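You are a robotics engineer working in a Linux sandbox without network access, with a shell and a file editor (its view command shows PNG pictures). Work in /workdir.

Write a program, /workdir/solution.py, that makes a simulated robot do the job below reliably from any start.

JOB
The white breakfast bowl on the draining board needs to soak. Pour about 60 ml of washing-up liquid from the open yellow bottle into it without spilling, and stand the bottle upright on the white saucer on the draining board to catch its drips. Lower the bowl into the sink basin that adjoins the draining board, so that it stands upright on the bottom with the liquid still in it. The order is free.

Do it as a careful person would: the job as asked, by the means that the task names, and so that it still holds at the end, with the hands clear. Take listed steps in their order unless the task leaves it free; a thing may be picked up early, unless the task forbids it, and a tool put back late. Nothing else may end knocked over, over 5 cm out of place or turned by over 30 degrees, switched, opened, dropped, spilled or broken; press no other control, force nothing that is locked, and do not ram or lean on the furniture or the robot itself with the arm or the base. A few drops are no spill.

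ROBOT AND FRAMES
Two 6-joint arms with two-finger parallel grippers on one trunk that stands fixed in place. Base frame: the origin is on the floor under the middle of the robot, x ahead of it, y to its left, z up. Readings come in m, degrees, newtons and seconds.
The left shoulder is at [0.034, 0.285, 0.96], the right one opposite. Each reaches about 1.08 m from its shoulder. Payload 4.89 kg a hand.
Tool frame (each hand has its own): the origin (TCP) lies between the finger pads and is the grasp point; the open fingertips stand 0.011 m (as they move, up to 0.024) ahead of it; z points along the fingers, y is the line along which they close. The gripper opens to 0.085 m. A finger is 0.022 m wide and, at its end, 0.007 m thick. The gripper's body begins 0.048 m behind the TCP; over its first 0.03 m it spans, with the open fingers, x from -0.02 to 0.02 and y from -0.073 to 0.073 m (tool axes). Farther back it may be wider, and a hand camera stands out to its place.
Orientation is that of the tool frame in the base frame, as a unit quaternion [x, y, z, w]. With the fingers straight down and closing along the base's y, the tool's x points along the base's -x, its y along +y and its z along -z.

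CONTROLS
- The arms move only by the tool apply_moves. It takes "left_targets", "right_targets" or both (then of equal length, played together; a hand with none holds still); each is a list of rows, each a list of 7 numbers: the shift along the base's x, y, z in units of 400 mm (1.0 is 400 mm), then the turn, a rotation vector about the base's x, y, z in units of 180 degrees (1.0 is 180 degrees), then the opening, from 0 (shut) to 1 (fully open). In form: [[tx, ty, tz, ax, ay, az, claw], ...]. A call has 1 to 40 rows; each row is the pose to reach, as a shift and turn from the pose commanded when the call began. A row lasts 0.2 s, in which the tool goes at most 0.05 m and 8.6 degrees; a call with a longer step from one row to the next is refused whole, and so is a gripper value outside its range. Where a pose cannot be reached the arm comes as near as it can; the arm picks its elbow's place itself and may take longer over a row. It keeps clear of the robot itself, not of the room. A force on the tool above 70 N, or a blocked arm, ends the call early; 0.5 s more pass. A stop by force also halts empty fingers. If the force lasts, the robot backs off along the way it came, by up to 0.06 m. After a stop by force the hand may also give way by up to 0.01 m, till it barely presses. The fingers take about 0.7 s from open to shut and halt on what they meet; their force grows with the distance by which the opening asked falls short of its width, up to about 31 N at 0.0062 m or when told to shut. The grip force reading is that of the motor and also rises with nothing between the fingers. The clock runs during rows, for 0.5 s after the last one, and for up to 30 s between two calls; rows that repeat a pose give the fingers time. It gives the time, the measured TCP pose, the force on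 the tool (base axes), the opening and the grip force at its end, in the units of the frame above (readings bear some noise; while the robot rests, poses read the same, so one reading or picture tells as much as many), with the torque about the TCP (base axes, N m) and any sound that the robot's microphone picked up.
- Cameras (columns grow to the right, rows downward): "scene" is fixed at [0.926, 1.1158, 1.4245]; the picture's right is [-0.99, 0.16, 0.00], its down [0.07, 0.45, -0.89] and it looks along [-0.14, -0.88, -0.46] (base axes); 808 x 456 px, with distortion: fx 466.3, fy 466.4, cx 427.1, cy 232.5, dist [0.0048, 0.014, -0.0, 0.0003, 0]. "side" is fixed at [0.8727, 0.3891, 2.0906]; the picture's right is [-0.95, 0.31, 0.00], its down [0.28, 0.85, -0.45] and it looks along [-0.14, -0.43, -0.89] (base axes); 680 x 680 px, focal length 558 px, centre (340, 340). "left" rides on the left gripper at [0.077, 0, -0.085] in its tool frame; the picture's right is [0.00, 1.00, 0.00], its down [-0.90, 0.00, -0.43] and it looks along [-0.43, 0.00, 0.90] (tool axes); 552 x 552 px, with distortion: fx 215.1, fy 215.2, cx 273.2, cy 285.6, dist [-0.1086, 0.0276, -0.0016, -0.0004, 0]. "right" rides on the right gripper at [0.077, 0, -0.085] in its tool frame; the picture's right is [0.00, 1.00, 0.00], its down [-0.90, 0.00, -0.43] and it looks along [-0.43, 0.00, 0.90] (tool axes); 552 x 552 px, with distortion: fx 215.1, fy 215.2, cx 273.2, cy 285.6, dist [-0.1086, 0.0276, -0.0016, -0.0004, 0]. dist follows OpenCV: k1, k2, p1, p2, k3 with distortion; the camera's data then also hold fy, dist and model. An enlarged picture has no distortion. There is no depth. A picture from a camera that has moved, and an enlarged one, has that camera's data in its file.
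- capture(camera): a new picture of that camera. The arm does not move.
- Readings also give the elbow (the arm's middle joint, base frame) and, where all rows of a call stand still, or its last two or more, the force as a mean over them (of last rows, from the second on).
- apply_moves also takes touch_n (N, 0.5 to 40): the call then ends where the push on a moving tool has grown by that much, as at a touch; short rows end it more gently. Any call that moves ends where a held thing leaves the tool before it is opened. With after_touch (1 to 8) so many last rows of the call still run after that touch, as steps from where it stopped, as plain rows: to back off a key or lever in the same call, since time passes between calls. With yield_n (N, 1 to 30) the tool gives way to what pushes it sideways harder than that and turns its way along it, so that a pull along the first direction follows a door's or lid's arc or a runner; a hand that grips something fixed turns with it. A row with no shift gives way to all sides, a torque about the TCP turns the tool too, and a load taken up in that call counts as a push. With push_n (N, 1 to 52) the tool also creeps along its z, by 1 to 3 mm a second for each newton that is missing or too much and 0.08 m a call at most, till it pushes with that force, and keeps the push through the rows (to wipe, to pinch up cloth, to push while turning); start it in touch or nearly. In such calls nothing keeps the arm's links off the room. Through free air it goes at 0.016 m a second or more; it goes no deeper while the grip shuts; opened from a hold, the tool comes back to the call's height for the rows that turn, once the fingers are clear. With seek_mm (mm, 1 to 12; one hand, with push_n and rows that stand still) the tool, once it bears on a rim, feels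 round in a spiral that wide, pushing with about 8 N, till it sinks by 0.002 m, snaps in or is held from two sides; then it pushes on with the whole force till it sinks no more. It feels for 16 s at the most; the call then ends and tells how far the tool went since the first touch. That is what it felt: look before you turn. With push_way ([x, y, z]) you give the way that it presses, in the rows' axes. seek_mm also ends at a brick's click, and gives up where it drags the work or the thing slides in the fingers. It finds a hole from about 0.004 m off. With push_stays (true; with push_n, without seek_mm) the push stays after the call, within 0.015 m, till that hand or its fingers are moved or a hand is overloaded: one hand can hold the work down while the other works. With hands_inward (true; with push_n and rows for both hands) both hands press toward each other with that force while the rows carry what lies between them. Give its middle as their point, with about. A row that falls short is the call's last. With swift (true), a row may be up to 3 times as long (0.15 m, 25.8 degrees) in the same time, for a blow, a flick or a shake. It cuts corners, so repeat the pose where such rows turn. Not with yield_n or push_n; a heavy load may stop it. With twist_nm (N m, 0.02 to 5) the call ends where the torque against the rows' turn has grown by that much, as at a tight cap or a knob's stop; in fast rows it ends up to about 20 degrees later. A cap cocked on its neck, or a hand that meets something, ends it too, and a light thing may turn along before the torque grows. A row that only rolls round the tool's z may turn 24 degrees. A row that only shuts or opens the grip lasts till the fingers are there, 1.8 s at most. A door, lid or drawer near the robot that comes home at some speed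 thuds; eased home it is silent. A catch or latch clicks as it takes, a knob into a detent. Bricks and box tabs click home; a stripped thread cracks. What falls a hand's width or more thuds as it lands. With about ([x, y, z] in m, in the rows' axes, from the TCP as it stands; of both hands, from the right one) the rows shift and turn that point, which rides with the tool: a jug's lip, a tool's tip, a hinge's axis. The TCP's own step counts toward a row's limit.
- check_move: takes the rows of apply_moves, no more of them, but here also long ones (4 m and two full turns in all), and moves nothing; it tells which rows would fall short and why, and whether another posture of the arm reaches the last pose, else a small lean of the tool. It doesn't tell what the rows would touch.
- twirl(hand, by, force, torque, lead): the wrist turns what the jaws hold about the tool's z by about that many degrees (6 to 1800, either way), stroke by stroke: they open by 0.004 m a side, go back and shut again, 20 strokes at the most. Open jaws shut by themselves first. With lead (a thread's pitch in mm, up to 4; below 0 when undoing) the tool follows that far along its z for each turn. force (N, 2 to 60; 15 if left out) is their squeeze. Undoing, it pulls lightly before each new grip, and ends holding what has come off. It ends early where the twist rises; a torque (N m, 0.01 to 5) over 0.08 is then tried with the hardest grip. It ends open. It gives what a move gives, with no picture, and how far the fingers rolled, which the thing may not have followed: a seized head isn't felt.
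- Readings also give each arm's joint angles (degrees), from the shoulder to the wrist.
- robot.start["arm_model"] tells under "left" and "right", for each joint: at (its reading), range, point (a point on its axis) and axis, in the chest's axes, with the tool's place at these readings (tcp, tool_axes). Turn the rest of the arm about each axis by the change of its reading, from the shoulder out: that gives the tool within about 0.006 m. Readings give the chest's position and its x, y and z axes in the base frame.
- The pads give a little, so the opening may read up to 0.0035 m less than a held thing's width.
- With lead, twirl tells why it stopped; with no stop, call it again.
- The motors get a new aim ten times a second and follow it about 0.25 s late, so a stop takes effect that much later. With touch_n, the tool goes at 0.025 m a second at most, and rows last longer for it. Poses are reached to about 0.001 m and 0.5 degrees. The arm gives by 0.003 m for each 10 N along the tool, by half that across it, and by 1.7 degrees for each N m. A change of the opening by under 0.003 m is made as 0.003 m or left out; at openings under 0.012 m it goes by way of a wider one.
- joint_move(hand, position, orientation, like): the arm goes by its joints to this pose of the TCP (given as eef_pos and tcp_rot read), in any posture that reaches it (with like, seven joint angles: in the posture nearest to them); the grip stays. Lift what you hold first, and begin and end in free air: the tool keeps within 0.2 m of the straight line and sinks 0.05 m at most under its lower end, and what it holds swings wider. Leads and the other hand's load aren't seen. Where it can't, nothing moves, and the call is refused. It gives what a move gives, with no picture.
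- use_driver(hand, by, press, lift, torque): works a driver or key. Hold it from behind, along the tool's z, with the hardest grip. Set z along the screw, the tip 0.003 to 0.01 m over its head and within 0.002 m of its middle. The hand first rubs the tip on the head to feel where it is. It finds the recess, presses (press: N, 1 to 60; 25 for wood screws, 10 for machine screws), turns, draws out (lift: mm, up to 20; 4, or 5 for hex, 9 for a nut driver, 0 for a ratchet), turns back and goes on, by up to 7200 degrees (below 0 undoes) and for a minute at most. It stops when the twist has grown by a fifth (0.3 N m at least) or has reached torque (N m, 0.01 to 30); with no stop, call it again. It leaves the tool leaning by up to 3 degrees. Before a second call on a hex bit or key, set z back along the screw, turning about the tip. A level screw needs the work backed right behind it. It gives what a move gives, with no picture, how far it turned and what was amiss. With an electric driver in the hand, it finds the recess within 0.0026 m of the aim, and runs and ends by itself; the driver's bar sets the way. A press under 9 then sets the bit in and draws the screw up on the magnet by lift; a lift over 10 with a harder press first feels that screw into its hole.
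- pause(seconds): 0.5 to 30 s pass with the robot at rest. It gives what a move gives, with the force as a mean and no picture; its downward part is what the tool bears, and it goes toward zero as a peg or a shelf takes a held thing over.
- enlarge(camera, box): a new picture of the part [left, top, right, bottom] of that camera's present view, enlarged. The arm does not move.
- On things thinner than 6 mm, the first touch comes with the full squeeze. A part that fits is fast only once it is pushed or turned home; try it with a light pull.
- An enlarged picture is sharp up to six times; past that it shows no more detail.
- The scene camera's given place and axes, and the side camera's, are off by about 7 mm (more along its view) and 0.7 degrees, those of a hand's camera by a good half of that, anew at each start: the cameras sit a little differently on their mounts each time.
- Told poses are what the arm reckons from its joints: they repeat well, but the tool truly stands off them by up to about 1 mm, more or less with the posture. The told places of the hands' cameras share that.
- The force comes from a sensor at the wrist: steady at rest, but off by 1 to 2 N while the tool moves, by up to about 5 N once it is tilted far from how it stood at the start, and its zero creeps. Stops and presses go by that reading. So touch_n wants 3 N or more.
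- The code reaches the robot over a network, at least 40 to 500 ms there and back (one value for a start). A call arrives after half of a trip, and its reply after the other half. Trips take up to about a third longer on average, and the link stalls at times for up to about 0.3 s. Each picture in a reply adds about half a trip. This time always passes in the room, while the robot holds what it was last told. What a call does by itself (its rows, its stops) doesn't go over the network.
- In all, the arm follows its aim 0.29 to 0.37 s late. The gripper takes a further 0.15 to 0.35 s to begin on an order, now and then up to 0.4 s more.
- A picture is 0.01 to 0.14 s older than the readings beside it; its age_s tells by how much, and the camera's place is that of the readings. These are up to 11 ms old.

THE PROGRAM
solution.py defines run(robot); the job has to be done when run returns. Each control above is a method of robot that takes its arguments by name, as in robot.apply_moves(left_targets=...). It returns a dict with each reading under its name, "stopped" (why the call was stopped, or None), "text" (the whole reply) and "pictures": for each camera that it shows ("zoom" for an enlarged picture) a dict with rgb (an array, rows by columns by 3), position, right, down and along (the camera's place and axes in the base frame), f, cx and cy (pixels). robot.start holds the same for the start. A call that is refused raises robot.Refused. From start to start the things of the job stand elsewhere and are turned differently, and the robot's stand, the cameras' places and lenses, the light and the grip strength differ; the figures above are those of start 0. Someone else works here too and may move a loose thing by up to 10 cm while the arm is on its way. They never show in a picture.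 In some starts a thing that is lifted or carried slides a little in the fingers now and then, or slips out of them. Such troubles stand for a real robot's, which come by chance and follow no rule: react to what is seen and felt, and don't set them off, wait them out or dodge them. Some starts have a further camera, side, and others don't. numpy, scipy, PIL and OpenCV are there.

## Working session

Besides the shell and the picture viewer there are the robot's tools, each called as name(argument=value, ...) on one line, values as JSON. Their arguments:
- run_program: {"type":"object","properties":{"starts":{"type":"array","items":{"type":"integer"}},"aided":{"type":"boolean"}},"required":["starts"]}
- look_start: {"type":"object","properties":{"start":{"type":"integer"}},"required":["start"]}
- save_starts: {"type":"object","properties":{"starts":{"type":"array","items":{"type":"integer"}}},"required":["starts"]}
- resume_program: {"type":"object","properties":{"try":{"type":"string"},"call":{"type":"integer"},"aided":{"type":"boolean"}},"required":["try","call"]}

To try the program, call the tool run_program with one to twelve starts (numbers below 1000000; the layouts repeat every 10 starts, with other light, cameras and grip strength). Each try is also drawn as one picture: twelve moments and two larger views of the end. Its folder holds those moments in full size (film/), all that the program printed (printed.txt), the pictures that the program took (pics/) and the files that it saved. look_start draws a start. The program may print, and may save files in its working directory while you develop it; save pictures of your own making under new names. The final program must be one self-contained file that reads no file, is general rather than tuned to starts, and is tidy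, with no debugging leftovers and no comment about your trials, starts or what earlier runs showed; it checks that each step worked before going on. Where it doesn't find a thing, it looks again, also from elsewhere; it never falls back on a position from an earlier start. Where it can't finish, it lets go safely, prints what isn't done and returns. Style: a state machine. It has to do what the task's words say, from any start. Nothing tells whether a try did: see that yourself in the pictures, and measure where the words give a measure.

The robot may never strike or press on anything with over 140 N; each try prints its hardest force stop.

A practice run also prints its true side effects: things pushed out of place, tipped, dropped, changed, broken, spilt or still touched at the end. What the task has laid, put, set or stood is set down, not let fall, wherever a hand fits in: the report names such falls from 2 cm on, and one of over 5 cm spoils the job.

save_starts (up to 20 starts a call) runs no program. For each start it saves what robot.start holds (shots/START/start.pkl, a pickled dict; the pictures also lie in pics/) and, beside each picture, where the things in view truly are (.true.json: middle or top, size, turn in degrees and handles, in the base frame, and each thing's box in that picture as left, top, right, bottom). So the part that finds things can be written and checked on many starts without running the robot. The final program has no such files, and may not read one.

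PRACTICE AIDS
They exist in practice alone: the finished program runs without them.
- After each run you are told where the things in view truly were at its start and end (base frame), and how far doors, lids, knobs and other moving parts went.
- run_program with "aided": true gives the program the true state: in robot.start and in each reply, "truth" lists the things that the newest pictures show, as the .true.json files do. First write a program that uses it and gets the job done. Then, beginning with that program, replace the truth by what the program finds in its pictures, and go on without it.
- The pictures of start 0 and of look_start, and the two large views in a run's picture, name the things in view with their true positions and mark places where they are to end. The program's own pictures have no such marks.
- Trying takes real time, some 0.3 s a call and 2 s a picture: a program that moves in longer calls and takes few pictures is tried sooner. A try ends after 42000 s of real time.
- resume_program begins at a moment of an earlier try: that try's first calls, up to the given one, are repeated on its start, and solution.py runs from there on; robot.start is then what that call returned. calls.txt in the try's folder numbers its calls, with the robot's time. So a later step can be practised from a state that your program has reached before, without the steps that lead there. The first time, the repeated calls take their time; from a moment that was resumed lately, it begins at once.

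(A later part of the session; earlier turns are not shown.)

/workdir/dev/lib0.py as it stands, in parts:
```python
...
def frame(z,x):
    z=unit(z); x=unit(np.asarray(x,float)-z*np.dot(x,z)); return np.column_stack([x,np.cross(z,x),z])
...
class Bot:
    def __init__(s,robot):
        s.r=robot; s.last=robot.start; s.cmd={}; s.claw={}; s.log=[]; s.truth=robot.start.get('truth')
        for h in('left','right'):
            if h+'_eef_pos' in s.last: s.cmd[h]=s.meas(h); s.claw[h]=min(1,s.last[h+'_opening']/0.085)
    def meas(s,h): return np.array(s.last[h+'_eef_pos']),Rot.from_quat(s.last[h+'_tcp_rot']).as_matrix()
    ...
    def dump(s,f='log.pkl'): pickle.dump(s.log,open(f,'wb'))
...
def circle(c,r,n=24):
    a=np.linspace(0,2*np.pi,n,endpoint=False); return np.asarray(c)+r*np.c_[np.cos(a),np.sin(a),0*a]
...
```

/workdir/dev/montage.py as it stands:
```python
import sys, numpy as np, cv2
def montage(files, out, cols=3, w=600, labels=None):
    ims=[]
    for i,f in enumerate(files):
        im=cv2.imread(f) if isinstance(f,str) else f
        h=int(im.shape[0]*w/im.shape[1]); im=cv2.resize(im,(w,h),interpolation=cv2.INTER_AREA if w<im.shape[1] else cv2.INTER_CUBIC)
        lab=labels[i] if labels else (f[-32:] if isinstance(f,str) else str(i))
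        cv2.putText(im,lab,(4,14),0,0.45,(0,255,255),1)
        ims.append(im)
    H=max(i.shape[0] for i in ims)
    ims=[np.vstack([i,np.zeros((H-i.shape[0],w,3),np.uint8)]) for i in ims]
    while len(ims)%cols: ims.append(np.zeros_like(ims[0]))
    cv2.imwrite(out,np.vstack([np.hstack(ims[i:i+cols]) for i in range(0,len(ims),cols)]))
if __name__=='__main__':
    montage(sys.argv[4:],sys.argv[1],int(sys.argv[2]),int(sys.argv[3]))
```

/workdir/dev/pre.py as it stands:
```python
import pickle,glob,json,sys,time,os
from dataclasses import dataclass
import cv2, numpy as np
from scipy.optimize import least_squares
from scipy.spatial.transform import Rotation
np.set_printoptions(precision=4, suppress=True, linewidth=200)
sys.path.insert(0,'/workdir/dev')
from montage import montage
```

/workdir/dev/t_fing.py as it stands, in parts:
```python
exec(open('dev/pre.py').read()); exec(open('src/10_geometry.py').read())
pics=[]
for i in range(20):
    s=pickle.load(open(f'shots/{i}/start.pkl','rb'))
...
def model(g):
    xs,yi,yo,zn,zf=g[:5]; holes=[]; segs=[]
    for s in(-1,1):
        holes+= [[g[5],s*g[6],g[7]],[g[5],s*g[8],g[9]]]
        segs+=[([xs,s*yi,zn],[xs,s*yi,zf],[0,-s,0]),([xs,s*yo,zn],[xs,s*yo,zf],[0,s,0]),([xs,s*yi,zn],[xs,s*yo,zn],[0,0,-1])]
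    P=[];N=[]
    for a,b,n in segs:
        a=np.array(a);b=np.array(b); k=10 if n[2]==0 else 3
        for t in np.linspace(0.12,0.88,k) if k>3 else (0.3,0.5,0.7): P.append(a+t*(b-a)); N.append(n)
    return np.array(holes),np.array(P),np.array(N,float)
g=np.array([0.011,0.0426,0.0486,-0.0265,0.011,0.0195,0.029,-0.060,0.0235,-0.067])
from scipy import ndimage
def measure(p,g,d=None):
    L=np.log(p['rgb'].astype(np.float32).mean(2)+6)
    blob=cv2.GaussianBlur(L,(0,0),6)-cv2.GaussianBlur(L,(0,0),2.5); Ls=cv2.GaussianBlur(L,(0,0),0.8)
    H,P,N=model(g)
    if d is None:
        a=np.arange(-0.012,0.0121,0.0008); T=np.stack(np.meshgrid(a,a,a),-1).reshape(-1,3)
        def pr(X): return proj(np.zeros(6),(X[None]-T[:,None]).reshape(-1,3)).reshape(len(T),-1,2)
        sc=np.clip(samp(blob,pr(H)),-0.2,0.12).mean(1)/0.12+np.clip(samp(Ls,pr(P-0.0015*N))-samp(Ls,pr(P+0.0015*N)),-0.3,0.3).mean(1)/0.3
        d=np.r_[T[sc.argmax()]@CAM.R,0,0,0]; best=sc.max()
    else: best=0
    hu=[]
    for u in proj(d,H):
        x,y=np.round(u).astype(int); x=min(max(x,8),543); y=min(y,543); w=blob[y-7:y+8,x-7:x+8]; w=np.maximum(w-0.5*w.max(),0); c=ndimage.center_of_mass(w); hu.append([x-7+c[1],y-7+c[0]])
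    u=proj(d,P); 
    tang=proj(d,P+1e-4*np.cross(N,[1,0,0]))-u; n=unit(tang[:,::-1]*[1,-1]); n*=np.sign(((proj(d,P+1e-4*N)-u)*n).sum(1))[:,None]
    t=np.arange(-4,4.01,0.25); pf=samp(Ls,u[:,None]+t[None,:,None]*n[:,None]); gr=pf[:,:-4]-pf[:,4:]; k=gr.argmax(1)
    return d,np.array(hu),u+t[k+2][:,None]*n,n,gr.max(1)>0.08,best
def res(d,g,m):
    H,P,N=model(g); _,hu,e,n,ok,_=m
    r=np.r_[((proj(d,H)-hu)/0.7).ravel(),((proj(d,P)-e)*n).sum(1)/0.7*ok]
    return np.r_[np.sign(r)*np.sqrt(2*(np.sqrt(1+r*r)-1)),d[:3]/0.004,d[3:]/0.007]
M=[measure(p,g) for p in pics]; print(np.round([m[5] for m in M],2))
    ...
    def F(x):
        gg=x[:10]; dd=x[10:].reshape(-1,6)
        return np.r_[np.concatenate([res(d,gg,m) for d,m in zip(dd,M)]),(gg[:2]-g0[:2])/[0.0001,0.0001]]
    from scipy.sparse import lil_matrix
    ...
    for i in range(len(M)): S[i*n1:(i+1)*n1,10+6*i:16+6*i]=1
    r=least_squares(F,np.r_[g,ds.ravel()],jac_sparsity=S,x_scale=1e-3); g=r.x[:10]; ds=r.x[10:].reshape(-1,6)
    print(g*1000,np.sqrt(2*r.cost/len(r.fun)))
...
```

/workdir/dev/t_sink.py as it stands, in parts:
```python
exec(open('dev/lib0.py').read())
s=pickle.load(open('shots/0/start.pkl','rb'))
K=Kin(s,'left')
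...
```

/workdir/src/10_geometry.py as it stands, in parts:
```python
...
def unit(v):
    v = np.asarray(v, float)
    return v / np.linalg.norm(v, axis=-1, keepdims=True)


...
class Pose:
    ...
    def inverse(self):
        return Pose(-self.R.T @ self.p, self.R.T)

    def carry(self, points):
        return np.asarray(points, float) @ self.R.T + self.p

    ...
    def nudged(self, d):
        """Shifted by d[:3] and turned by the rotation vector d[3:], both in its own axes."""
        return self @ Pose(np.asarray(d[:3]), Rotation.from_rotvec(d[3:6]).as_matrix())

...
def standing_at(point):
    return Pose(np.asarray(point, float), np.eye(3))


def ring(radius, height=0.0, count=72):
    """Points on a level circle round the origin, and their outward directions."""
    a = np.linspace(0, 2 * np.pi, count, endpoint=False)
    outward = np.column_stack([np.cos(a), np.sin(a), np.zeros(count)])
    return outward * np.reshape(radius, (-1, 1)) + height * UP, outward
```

View /workdir/view/a.png

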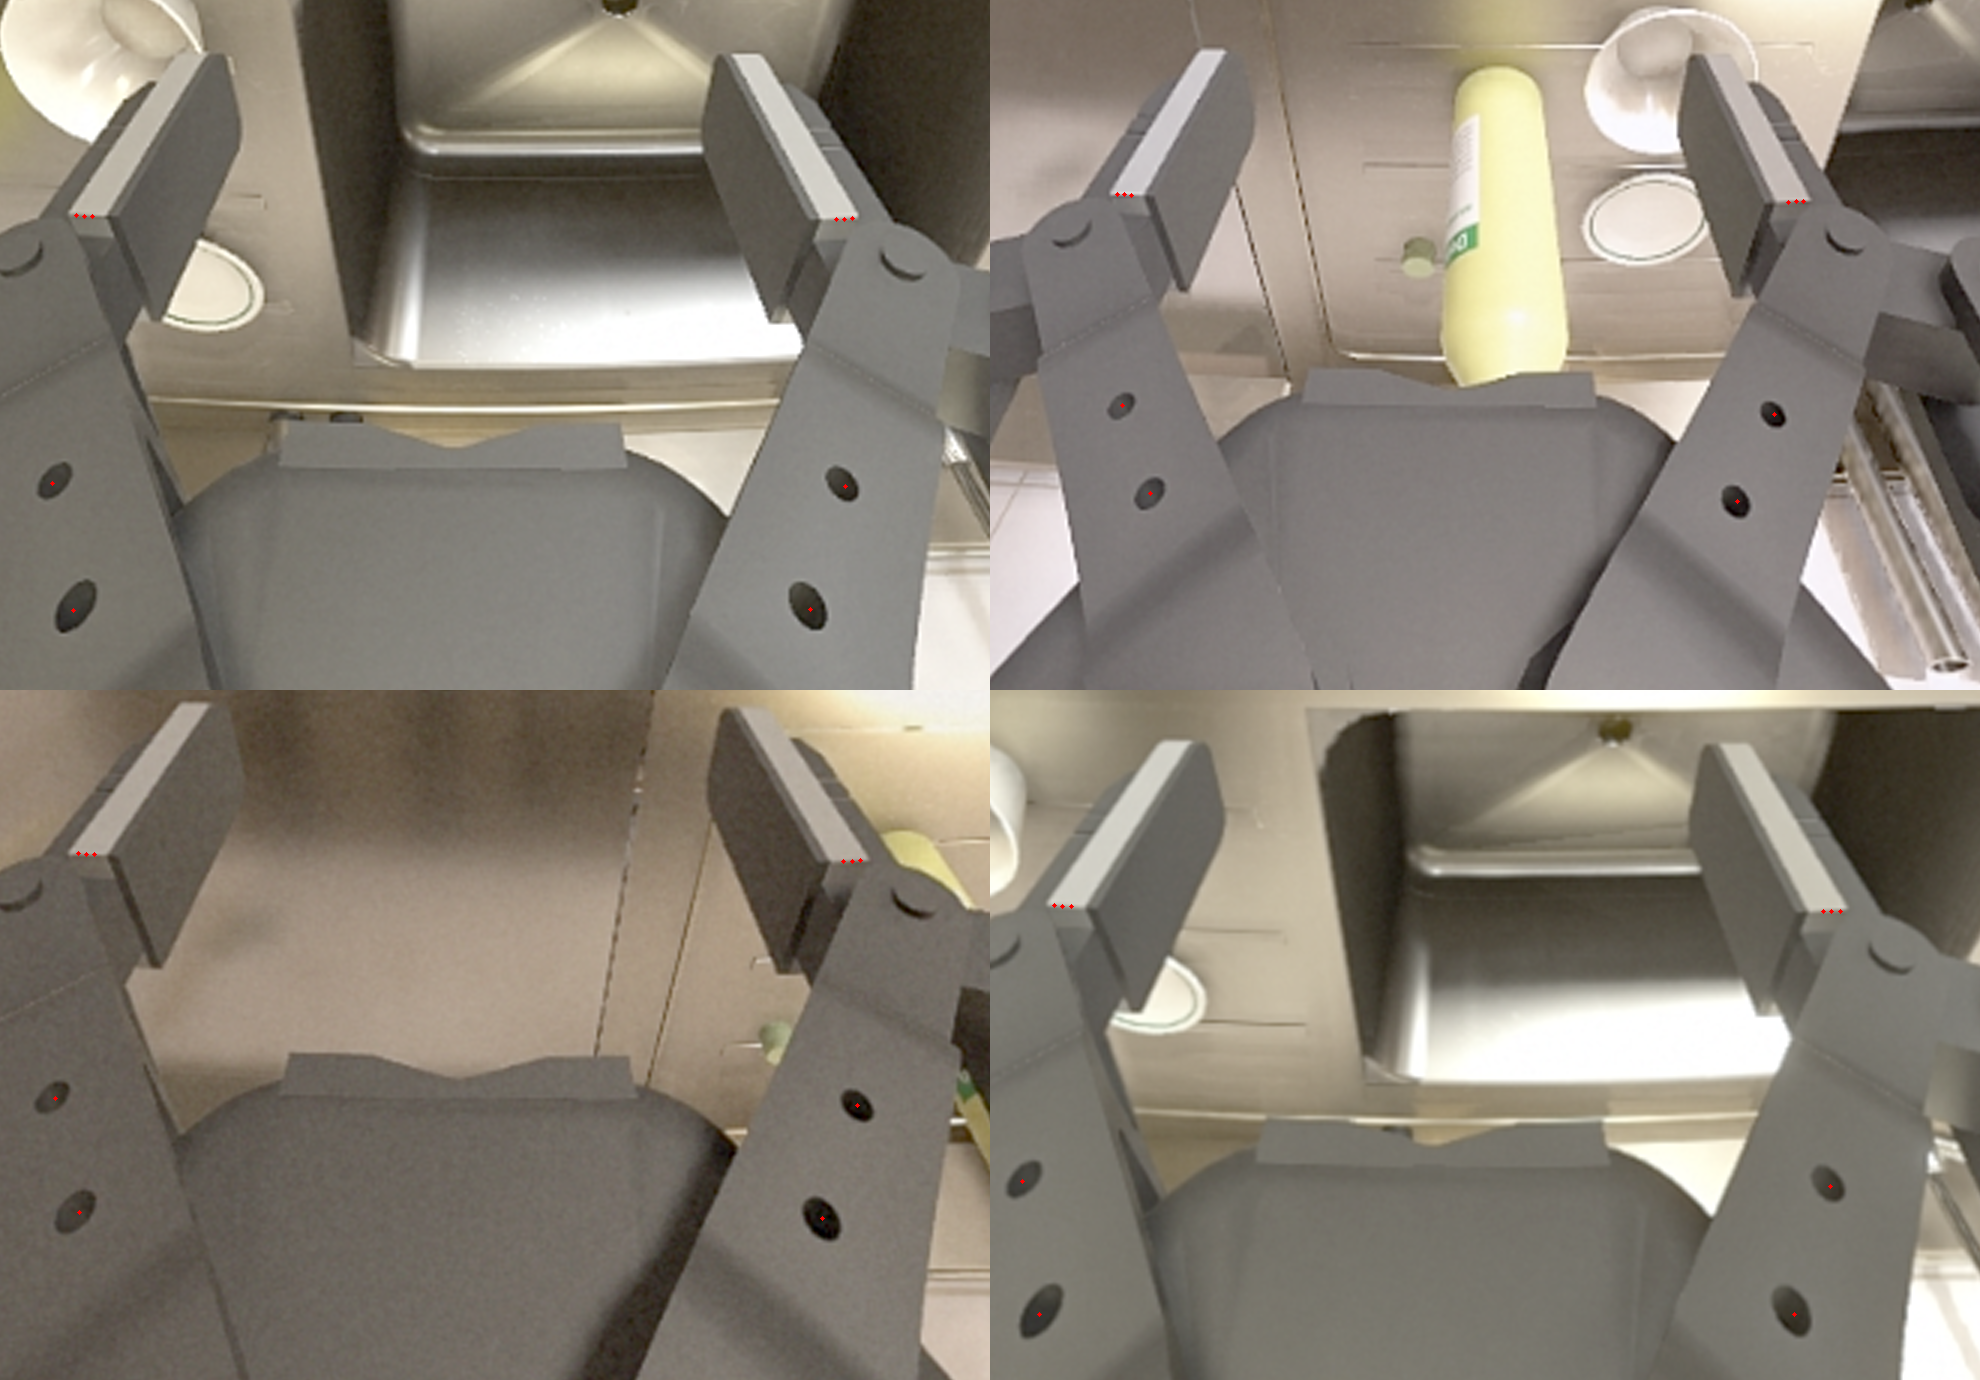

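save_starts(starts=[20,21,22,23,24,25,26,27,28,29,30,31,32,33,34,35,36,37,38,39])

```text
shots/20: start.pkl, pics/000_scene.true.json, pics/000_right.true.json, pics/000_left.true.json, pics/000_side.true.json
shots/21: start.pkl, pics/000_scene.true.json, pics/000_right.true.json, pics/000_left.true.json, pics/000_side.true.json
shots/22: start.pkl, pics/000_scene.true.json, pics/000_right.true.json, pics/000_left.true.json, pics/000_side.true.json
shots/23: start.pkl, pics/000_scene.true.json, pics/000_right.true.json, pics/000_left.true.json, pics/000_side.true.json
shots/24: start.pkl, pics/000_scene.true.json, pics/000_right.true.json, pics/000_left.true.json, pics/000_side.true.json
shots/25: start.pkl, pics/000_scene.true.json, pics/000_right.true.json, pics/000_left.true.json, pics/000_side.true.json
shots/26: start.pkl, pics/000_scene.true.json, pics/000_right.true.json, pics/000_left.true.json, pics/000_side.true.json
shots/27: start.pkl, pics/000_scene.true.json, pics/000_right.true.json, pics/000_left.true.json, pics/000_side.true.json
shots/28: start.pkl, pics/000_scene.true.json, pics/000_right.true.json, pics/000_left.true.json, pics/000_side.true.json
shots/29: start.pkl, pics/000_scene.true.json, pics/000_right.true.json, pics/000_left.true.json, pics/000_side.true.json
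shots/30: start.pkl, pics/000_scene.true.json, pics/000_right.true.json, pics/000_left.true.json, pics/000_side.true.json
shots/31: start.pkl, pics/000_scene.true.json, pics/000_right.true.json, pics/000_left.true.json, pics/000_side.true.json
shots/32: start.pkl, pics/000_scene.true.json, pics/000_right.true.json, pics/000_left.true.json, pics/000_side.true.json
shots/33: start.pkl, pics/000_scene.true.json, pics/000_right.true.json, pics/000_left.true.json, pics/000_side.true.json
shots/34: start.pkl, pics/000_scene.true.json, pics/000_right.true.json, pics/000_left.true.json, pics/000_side.true.json
shots/35: start.pkl, pics/000_scene.true.json, pics/000_right.true.json, pics/000_left.true.json, pics/000_side.true.json
shots/36: start.pkl, pics/000_scene.true.json, pics/000_right.true.json, pics/000_left.true.json, pics/000_side.true.json
shots/37: start.pkl, pics/000_scene.true.json, pics/000_right.true.json, pics/000_left.true.json, pics/000_side.true.json
shots/38: start.pkl, pics/000_scene.true.json, pics/000_right.true.json, pics/000_left.true.json, pics/000_side.true.json
shots/39: start.pkl, pics/000_scene.true.json, pics/000_right.true.json, pics/000_left.true.json, pics/000_side.true.json
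```

```bash
cd /workdir && python3 - <<'E'
s=open('dev/t_fing.py').read()
s=s.replace("for i in range(20):","for i in range(40):")
s=s.replace("([xs,s*yi,zn],[xs,s*yo,zn],[0,0,-1])]","([xs,s*yi,zn],[xs,s*yo,zn],[0,0,-1]),([xs,s*yi,zf],[xs,s*yo,zf],[0,0,1])]")
s=s.replace("g=np.array([0.011,0.0426,0.0486,-0.0265,0.011,0.0195,0.029,-0.060,0.0235,-0.067])","g=np.array([0.011,0.0438,0.0493,-0.027,0.009,0.0185,0.0297,-0.058,0.024,-0.0646])")
s=s.replace("gr=pf[:,:-4]-pf[:,4:]; k=","gr=pf[:,:-4]-pf[:,4:]; gr[N[:,2]>0]=np.abs(gr[N[:,2]>0]); k=")
s=s.replace("(gg[:2]-g0[:2])/[0.0001,0.0001]","(gg[:2]-g0[:2])/[0.002,0.002]")
s=s.replace("d[:3]/0.004,d[3:]/0.007","d[:3]/[0.0025,0.0025,0.005],d[3:]/0.005")
s=s.replace("a=np.arange(-0.012,0.0121,0.0008)","a=np.arange(-0.014,0.0141,0.001)")
s=s.replace("x_scale=1e-3)","x_scale=1e-3,tr_options=dict(atol=1e-10,btol=1e-10),max_nfev=25)")
s=s[:s.index("ims=[]")]+"pickle.dump((g,ds),open('dev/fing.pkl','wb'))\n"
open('dev/t_fing.py','w').write(s)
E
time python3 dev/t_fing.py | tail -17 | cut -c1-200; python3 - <<'E'
import pickle
print([i for i in range(40) if 'side' not in pickle.load(open(f'/workdir/shots/{i}/start.pkl','rb'))['pictures']])
E
```

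```text
 1.93 1.88 1.93 2.   1.98 1.95 1.97 1.88 1.96 1.99 1.9  2.   1.94 1.94 1.97 1.89 1.87 2.   1.87 2.   1.95 1.92 1.93 1.89 1.91 1.89 1.84 1.84 1.91 1.98 1.9  1.88 1.95 2.   1.97 1.89 1.86 1.9  1.86
 1.9  1.91]
[ 20.1649  37.9821  42.6902 -34.7095  -4.8724  25.8056  26.3207 -61.1104  21.3098 -66.973 ] 0.6183295909070095
[ 20.1763  37.974   42.6706 -34.7305  -4.9347  25.7944  26.3243 -61.1107  21.3215 -66.9757] 0.5796444021026885
[ 20.1673  37.9746  42.6776 -34.7324  -4.9286  25.8272  26.3062 -61.1308  21.307  -66.9905] 0.5692524181206531
mean [-0.0577  0.1618  0.3009 -0.2916  2.7797 -2.3726] sd [2.1102 2.2322 4.4546 2.93   3.6981 3.6056]
[[ 2.4 -1.2  4.9  0.8  6.2 -4.7]
 [-1.3  0.4  0.8 -5.9  2.4 -9.5]
 [ 1.4  1.3 -8.1  2.4 -4.  -0.5]
 [-3.8  0.1  7.2 -5.4  8.4  0.7]
 [ 0.1  1.4  2.4 -0.5  5.   2.6]
 [ 2.4 -3.1 -4.2 -2.3 -1.  -8.5]
 [-3.4 -0.8  1.7 -3.9  1.9 -1.7]
 [-2.5 -2.   3.9 -1.5  8.2 -6.7]]
[0.47 0.43 0.26 0.51 0.24 0.42 0.46 0.38 0.29 0.38 0.21 0.42 0.43 0.38 0.26 0.31 0.39 0.48 0.23 0.34 0.39 0.39 0.28 0.37 0.32 0.25 0.41 0.33 0.62 0.33 0.23 0.3  0.63 0.37 0.23 0.32 0.34 0.39 0.21
 0.27 0.35 0.45 0.27 0.34 0.43 0.44 0.3  0.47 0.3  0.29 0.28 0.3  0.65 0.45 0.33 0.39 0.28 0.5  0.41 0.39 0.27 0.39 0.38 0.31 0.4  0.27 0.36 0.6  0.26 0.35 0.47 0.32 0.28 0.3  0.34 0.4  0.5  0.5
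 0.3  0.31]
[]
real	1m18.638s
user	1m11.692s
sys	0m23.917s
```

```bash
cd /workdir
cat > src/20_views.py <<'E'
# ---------------------------------------------------------------- pictures

class View:
    """A picture together with the place and lens of its camera."""

    def __init__(self, picture, tool=None, mount=None):
        self.rgb = np.asarray(picture["rgb"], np.float32)
        self.focal = np.array([picture["f"], picture.get("fy", picture["f"])], float)
        self.centre = np.array([picture["cx"], picture["cy"]], float) - 0.5
        self.lens = np.array(picture.get("dist", np.zeros(5)), float)
        self.eye = Pose(np.array(picture["position"], float),
                        np.column_stack([picture["right"], picture["down"], picture["along"]]).astype(float))
        self.tool = tool
        if mount is not None:
            self.eye = tool @ mount @ tool.inverse() @ self.eye
        self._maps = {}

    def project(self, points):
        local = (np.asarray(points, float) - self.eye.p) @ self.eye.R
        depth = local[..., 2]
        x, y = (np.clip(local[..., i] / np.maximum(depth, 1e-3), -4, 4) for i in (0, 1))
        k1, k2, p1, p2, k3 = self.lens
        r2 = x * x + y * y
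        gain = 1 + r2 * (k1 + r2 * (k2 + r2 * k3))
        pixels = np.stack([x * gain + 2 * p1 * x * y + p2 * (r2 + 2 * x * x),
                           y * gain + p1 * (r2 + 2 * y * y) + 2 * p2 * x * y], -1) * self.focal + self.centre
        return np.where(depth[..., None] > 1e-3, pixels, -1e3)

    def shows(self, points):
        """Which points lie inside the picture and not behind the camera's own gripper."""
        points = np.asarray(points, float)
        pixels = self.project(points)
        seen = np.all((pixels > 2) & (pixels < np.array(self.rgb.shape[1::-1]) - 3), -1)
        if self.tool is not None:
            into_tool = self.tool.inverse()
            eye, local = into_tool.carry(self.eye.p), into_tool.carry(points)
            for height in (0.019, 0.0, -0.012):
                share = (eye[0] - height) / np.maximum(eye[0] - local[..., 0], 1e-6)
                hit = eye + share[..., None] * (local - eye)
                across, ahead = np.abs(hit[..., 1]), hit[..., 2]
                gripper = (ahead < -0.045) | ((across > 0.039) & (across < 0.058 - 0.8 * ahead) & (ahead < 0.015))
                gripper |= (ahead < -0.028) & (across > 0.03) & (across < 0.09)
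                seen &= ~(gripper & (share < 1))
        return seen

    def pixel_size(self, point):
        """Metres to a pixel at that point."""
        return float(np.linalg.norm(point - self.eye.p) / self.focal[0])

    def map(self, feature):
        if feature not in self._maps:
            self._maps[feature] = feature(cv2.GaussianBlur(self.rgb, (0, 0), 0.7) + 6).astype(np.float32)
        return self._maps[feature]

    def sample(self, feature, pixels):
        image = self.map(feature)
        flat = np.asarray(pixels).reshape(-1, 2)
        return map_coordinates(image, flat[:, ::-1].T, order=1, mode="nearest").reshape(pixels.shape[:-1])

    def at(self, feature, points):
        return self.sample(feature, self.project(points))


def brightness(rgb):
    return np.log(rgb.mean(-1))


def whiteness(rgb):
    return np.log(rgb.min(-1))


def yellowness(rgb):
    red, green, blue = np.moveaxis(np.log(rgb), -1, 0)
    return green - blue - 2.0 * np.maximum(red - green, -0.05)


def greenness(rgb):
    red, green, blue = np.moveaxis(np.log(rgb), -1, 0)
    return green - red


def blueness(rgb):
    red, green, blue = np.moveaxis(np.log(rgb), -1, 0)
    return blue - red


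def dark_spots(rgb):
    shade = brightness(rgb)
    return cv2.GaussianBlur(shade, (0, 0), 6) - cv2.GaussianBlur(shade, (0, 0), 2.5)


def softened(residuals):
    """Residuals whose squares grow only slowly for outliers."""
    return np.sign(residuals) * np.sqrt(np.log1p(residuals * residuals))


def trace_edges(view, feature, points, outward, reach, least):
    """Near each outline point, the place where the feature falls most steeply on the way out.

    Gives the pixels found, the picture's normals there, and which of them are clear edges."""
    pixels = view.project(points)
    sideways = unit(np.cross(points - view.eye.p, outward))
    tangent = unit(view.project(points + 1e-4 * sideways) - pixels + 1e-12)
    normal = tangent[:, ::-1] * [1, -1]
    normal *= np.sign(np.sum((view.project(points + 1e-4 * outward) - pixels) * normal, 1))[:, None]
    half = max(2.5, reach / view.pixel_size(points.mean(0)))
    steps = np.arange(-half - 1.5, half + 1.51, 0.5)
    profile = sum(view.sample(feature, (pixels + along * tangent)[:, None] + steps[:, None] * normal[:, None])
                  for along in (-1, 0, 1)) / 3
    fall = profile[:, :-4] - profile[:, 4:]
    best = 1 + np.argmax(fall[:, 1:-1] * (1 - 0.4 * (steps[3:-3] / half) ** 2), 1)
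    before, peak, after = (fall[np.arange(len(best)), best + k] for k in (-1, 0, 1))
    fine = np.clip(0.25 * (before - after) / np.minimum(before - 2 * peak + after, -1e-6), -0.5, 0.5)
    found = pixels + (steps[best + 2] + fine)[:, None] * normal
    return found, normal, (peak > least) & view.shows(points)


@dataclass
class Fit:
    pose: Pose
    support: float  # the share of the visible outline that lies on edges
    visible: float  # the share of the outline that the best view shows


def fit_outline(views, outline, guess, leeway, feature, least, reaches):
    """Move a pose from its guess till the outline that it casts lies on the pictures' edges.

    outline(pose, view) gives points and outward directions; leeway is the pose's expected error in its own axes."""
    leeway = np.asarray(leeway, float)
    change = np.zeros(6)
    for reach in reaches:
        pose = guess.nudged(change * leeway)
        traced = [trace_edges(view, feature, *outline(pose, view), reach, least) for view in views]
        slack = [max(0.6, 0.2 * reach / view.pixel_size(pose.p)) for view in views]

        def misses(scaled):
            trial = guess.nudged(scaled * leeway)
            return [np.sum((view.project(outline(trial, view)[0]) - found) * normal, 1)[clear] / width
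                    for view, (found, normal, clear), width in zip(views, traced, slack)]

        change = least_squares(lambda s: np.concatenate([softened(np.concatenate(misses(s))), s]),
                               change, max_nfev=12, xtol=1e-3, ftol=1e-3, diff_step=1e-4).x
    pose = guess.nudged(change * leeway)
    shown = [view.shows(outline(pose, view)[0]) for view in views]
    on_edges = sum(np.sum(np.abs(miss) < 2) for miss in misses(change))
    return Fit(pose, float(on_edges / max(1, np.sum(shown))), float(np.mean(shown, 1).max()))


def pad_outline():
    """The edges of the light side faces of the open pads, in the tool frame."""
    points, outward = [], []
    for side in (-1, 1):
        for z in np.linspace(-0.023, 0.004, 10):
            points += [[0.011, side * 0.0441, z], [0.011, side * 0.0496, z]]
            outward += [[0, -side, 0], [0, side, 0]]
        for y in (0.0457, 0.0468, 0.048):
            points.append([0.011, side * y, -0.0266])
            outward.append([0, 0, -1])
    return np.array(points), np.array(outward, float)


def calibrate_mount(picture, tool):
    """How a hand camera truly sits, from where the open gripper's pads and link holes show in its picture.

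    Gives the correction in the tool frame, or None where the fingers are not recognised."""
    view = View(picture)
    told = view.eye = tool.inverse() @ view.eye
    pads, outward = pad_outline()
    steps = np.arange(-0.016, 0.0161, 0.001)
    shifts = np.stack(np.meshgrid(steps, steps, steps), -1).reshape(-1, 1, 3)
    score = np.clip(view.at(dark_spots, LINK_HOLES - shifts) / 0.12, -1, 1).mean(1)
    shifts = shifts[np.argsort(-score)[:1500]]
    stripes = view.at(brightness, pads - 0.0015 * outward - shifts) - view.at(brightness, pads + 0.0015 * outward - shifts)
    score = np.sort(score)[::-1][:1500] + np.clip(stripes / 0.3, -1, 1).mean(1)
    if score.max() < 1.1:
        return None
    leeway = np.array([0.0025, 0.0025, 0.005, 0.004, 0.004, 0.004])
    change = np.concatenate([shifts[score.argmax(), 0] @ told.R, np.zeros(3)]) / leeway
    window = np.stack(np.meshgrid(np.arange(-7, 8), np.arange(-7, 8)), -1).reshape(-1, 2)
    for _ in range(2):
        view.eye = told.nudged(change * leeway)
        around = view.project(LINK_HOLES)[:, None] + window
        darkness = view.sample(dark_spots, around)
        darkness = np.maximum(darkness - 0.5 * darkness.max(1, keepdims=True), 1e-9)
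        holes = np.sum(around * darkness[..., None], 1) / darkness.sum(1, keepdims=True)
        found, normal, clear = trace_edges(view, brightness, pads, outward, 0.0015, 0.08)

        def misses(scaled):
            view.eye = told.nudged(scaled * leeway)
            edges = np.sum((view.project(pads) - found) * normal, 1)[clear]
            return np.concatenate([softened(np.r_[(view.project(LINK_HOLES) - holes).ravel(), edges] / 0.7), scaled])

        change = least_squares(misses, change, diff_step=1e-4).x
    return told.nudged(change * leeway) @ told.inverse()


E
cat >> dev/pre.py <<'E'
from scipy.ndimage import map_coordinates
def load(*names):
    for n in names: exec(open(glob.glob(f'/workdir/src/{n}_*.py')[0]).read(),sys._getframe(1).f_globals)
def toolpose(r,h): return Pose(np.array(r[h+'_eef_pos']),Rotation.from_quat(r[h+'_tcp_rot']).as_matrix())
def draw(view,pts,scale=2,gamma=0.8,crop=None,cols=((0,0,255),(0,255,0),(255,0,255),(255,255,0))):
    im=(255*(np.clip(view.rgb[...,::-1],0,255)/255.)**gamma).astype(np.uint8); im=cv2.resize(im,None,fx=scale,fy=scale,interpolation=cv2.INTER_CUBIC)
    for k,P in enumerate(pts):
        for u,ok in zip(view.project(P),view.shows(P)):
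            if ok: cv2.circle(im,tuple(np.round((u+0.5)*scale-0.5).astype(int)),1,cols[k%len(cols)],-1)
    return im if crop is None else im[crop[1]*scale:crop[3]*scale,crop[0]*scale:crop[2]*scale]
def views_of(run):
    """tagged, calibrated views from a log"""
    L=pickle.load(open(run+'/log.pkl','rb')); out=[]; last=None
    for tag,r in L:
        if 'left_eef_pos' in r: last=r
        for c,p in r.get('pictures',{}).items(): out.append((tag,c,p,last,r.get('truth')))
    return out
E
cat > dev/t_bowl.py <<'E'
exec(open('dev/pre.py').read()); load('10','20')
LINK_HOLES=np.array([[0.0176,s*y,z] for s in(-1,1) for y,z in((0.0305,-0.0573),(0.0247,-0.0641))])
s=pickle.load(open('shots/0/start.pkl','rb'))
t=time.time(); M={h:calibrate_mount(s['pictures'][h],toolpose(s,h)) for h in('left','right')}; print(time.time()-t)
def show(m): 
    c=np.array([0.077,0,-0.085]); return (m.carry(c)-c)*1000,np.degrees(Rotation.from_matrix(m.R).as_rotvec())
print(show(M['left']),show(M['right']))
for run in('002','003'):
    for tag,c,p,last,tr in views_of(f'runs/{run}_start0')[:3]:
        if c in M and last[c+'_opening']>0.08: print(c,show(calibrate_mount(p,toolpose(last,c))))
V=[(tag,View(p,toolpose(last,'left'),M['left'])) for tag,c,p,last,tr in views_of('runs/005_start0') if 'scene' not in tag]
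print({k:v for k,v in views_of('runs/005_start0')[0][2].items() if k!='rgb'})
def fitring(vs,feat,c,r,least=0.05,reaches=(0.01,0.004,0.002,0.001,0.001),flat=False):
    x=np.r_[c,0,0,r,0,0]
    def out(x):
        a=np.linspace(0,2*np.pi,120,endpoint=False); P,N=ring(x[5]+x[6]*np.cos(2*a)+x[7]*np.sin(2*a),0,120)
        q=standing_at(x[:3]).nudged([0,0,0,x[3],x[4],0]); return q.carry(P),N@q.R.T
    for re in reaches:
        T=[trace_edges(v,feat,*out(x),re,least) for v in vs]
        f=lambda x: np.r_[np.concatenate([softened((((v.project(out(x)[0])-fo)*n).sum(1))[ok]/max(1.5,re/0.001)) for v,(fo,n,ok) in zip(vs,T)]),x[3:5]*(1000 if flat else 1)]
        x=least_squares(f,x,x_scale=[1e-3]*3+[1e-2]*2+[1e-3]*3).x
    return x,np.abs(f(x)).mean(),out(x)[0],np.mean([t[2].mean() for t in T])
def rep(n,x,e,c): print(n,'c',x[:3].round(4),'tilt',np.degrees(x[3:5]).round(1),'r',round(x[5]*1e3,2),'ell',round(np.hypot(x[6],x[7])*1e3,2),round(np.degrees(np.arctan2(x[7],x[6]))/2),'res',round(e,2),round(c,2))
ims=[]
def wall(rgb): return -brightness(rgb)
for k,(L,r0,z0) in enumerate((('L0',0.029,0.886),('L1',0.031,0.89),('L2',0.049,0.918),('L3',0.049,0.918),('L4',0.05,0.919))):
    vs=[v for t,v in V if L in t]
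    x,e,P,c=fitring(vs,whiteness,[0.697,-0.044,0.945],0.066); rep(L+' rim',x,e,c)
    y,e,Q,c=fitring(vs,wall if k==0 else (lambda rgb:-np.log(rgb[...,0])) if k==1 else wall,[0.697,-0.044,z0],r0,0.015,(0.003,0.002,0.001,0.001),flat=k>0); rep(L+' liq',y,e,c)
    ims.append(draw(vs[0],[P,Q],1))
    if k==0: ims.append(draw(vs[2],[P,Q],1))
montage(ims,'view/a.png',3,552)
E
python3 dev/t_bowl.py
```

```text
0.18355083465576172
(array([-0.8854,  3.8947,  5.3775]), array([-0.0651,  0.2641, -0.0505])) (array([-0.7806, -2.0106,  0.0358]), array([ 0.0562,  0.0648, -0.2987]))
right (array([-0.8188, -0.2116, -0.5567]), array([ 0.1589,  0.0658, -0.1553]))
right (array([-0.9241, -0.5219, -0.1749]), array([ 0.1779, -0.0208, -0.1138]))
left (array([-1.413 ,  2.7087,  5.4245]), array([-0.1356,  0.2136, -0.1032]))
left (array([-0.9296,  2.5368,  4.9597]), array([-0.12  ,  0.199 , -0.1508]))
left (array([-1.3655,  2.3857,  5.244 ]), array([-0.132 ,  0.0885, -0.2281]))
{'position': array([0.6768, 0.0349, 1.1138]), 'right': array([-0.9956, -0.0051, -0.0943]), 'down': array([ 0.0109,  0.9859, -0.1671]), 'along': array([ 0.0938, -0.1674, -0.9815]), 'f': 644.2, 'cx': 279.5, 'cy': 439.5, 'age_s': 0.046}
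L0 rim c [ 0.6946 -0.045   0.9435] tilt [-0.1 -1.9] r 67.93 ell 0.03 87 res 0.37 0.97
L0 liq c [ 0.6972 -0.0446  0.8878] tilt [ 0.  -2.4] r 33.24 ell 0.34 46 res 0.43 0.98
L1 rim c [ 0.6946 -0.0449  0.9439] tilt [-0.1 -1.8] r 67.75 ell 0.02 -61 res 0.33 0.96
L1 liq c [ 0.6966 -0.0438  0.893 ] tilt [ 0. -0.] r 34.62 ell 0.75 -36 res 0.48 1.0
L2 rim c [ 0.6946 -0.0449  0.9435] tilt [-0.1 -1.9] r 67.86 ell 0.02 46 res 0.36 0.97
L2 liq c [ 0.6971 -0.0432  0.9204] tilt [-0.  0.] r 49.24 ell 1.3 -56 res 0.62 0.98
L3 rim c [ 0.6946 -0.0451  0.9438] tilt [-0.1 -1.9] r 67.77 ell 0.02 -53 res 0.35 0.97
L3 liq c [ 0.6972 -0.0425  0.9212] tilt [-0. -0.] r 49.16 ell 1.58 -46 res 0.66 0.98
L4 rim c [ 0.6947 -0.0449  0.9439] tilt [-0. -2.] r 67.76 ell 0.03 65 res 0.37 0.97
L4 liq c [ 0.6969 -0.0428  0.9221] tilt [-0. -0.] r 50.03 ell 1.36 -49 res 0.64 0.97
```

View /workdir/view/a.png

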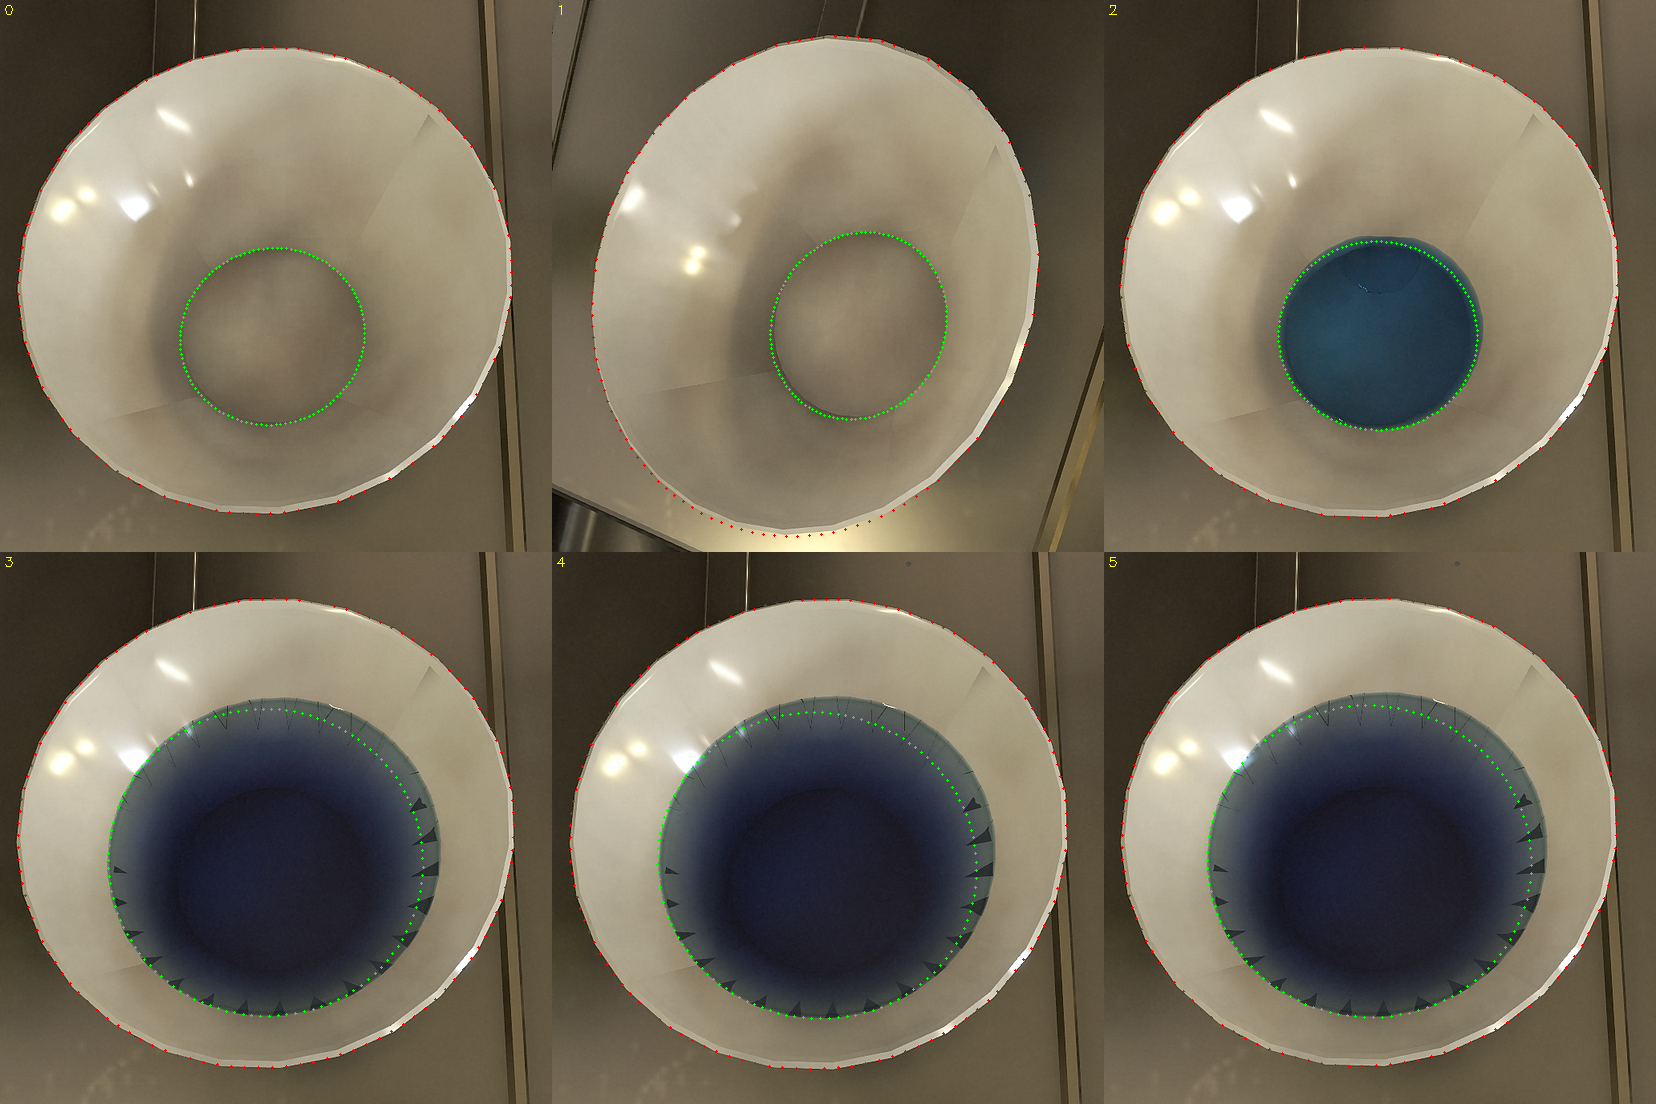

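```bash
cd /workdir && python3 - <<'E'
s=open('dev/t_bowl.py').read()
s=s.replace("('L1',0.031,0.89),('L2',0.049,0.918),('L3',0.049,0.918),('L4',0.05,0.919)","('L1',0.0362,0.893),('L2',0.052,0.9215),('L3',0.052,0.9215),('L4',0.053,0.9225)")
s=s.replace("[0.697,-0.044,z0],r0,0.015,(0.003,0.002,0.001,0.001)","[0.696,-0.0446,z0],r0,0.015,(0.002,0.002,0.001,0.001)")
s=s.replace("wall if k==0 else (lambda rgb:-np.log(rgb[...,0])) if k==1 else wall","wall if k==0 else blueness")
s=s.replace("montage(ims,'view/a.png',3,552)","""
for tag,c,p,last,tr in views_of('runs/005_start0'):
    if 'scene' in tag: im=(255*(p['rgb'][...,::-1]/255.)**0.6).astype(np.uint8); ims[1]=im[100:400,250:550]; print(p['f'])
montage([ims[1],ims[2],ims[3]],'view/a.png',3,552)""")
open('dev/t_bowl.py','w').write(s)
E
python3 dev/t_bowl.py | tail -11
```

```text
L0 rim c [ 0.6946 -0.045   0.9435] tilt [-0.1 -1.9] r 67.93 ell 0.03 87 res 0.37 0.97
L0 liq c [ 0.6965 -0.0445  0.888 ] tilt [ 0.8 -2.3] r 32.86 ell 0.49 66 res 0.34 0.67
L1 rim c [ 0.6946 -0.0449  0.9439] tilt [-0.1 -1.8] r 67.75 ell 0.02 -61 res 0.33 0.96
L1 liq c [ 0.6957 -0.0449  0.8937] tilt [-0.  0.] r 35.32 ell 0.05 -5 res 0.28 1.0
L2 rim c [ 0.6946 -0.0449  0.9435] tilt [-0.1 -1.9] r 67.86 ell 0.02 46 res 0.36 0.97
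L2 liq c [ 0.6943 -0.0451  0.9204] tilt [-0.  0.] r 51.19 ell 0.03 55 res 0.28 1.0
L3 rim c [ 0.6946 -0.0451  0.9438] tilt [-0.1 -1.9] r 67.77 ell 0.02 -53 res 0.35 0.97
L3 liq c [ 0.6943 -0.0451  0.9215] tilt [-0.  0.] r 51.47 ell 0.01 -85 res 0.27 1.0
L4 rim c [ 0.6947 -0.0449  0.9439] tilt [-0. -2.] r 67.76 ell 0.03 65 res 0.37 0.97
L4 liq c [ 0.6944 -0.045   0.9224] tilt [-0.  0.] r 51.93 ell 0.05 45 res 0.3 1.0
2360.4
```

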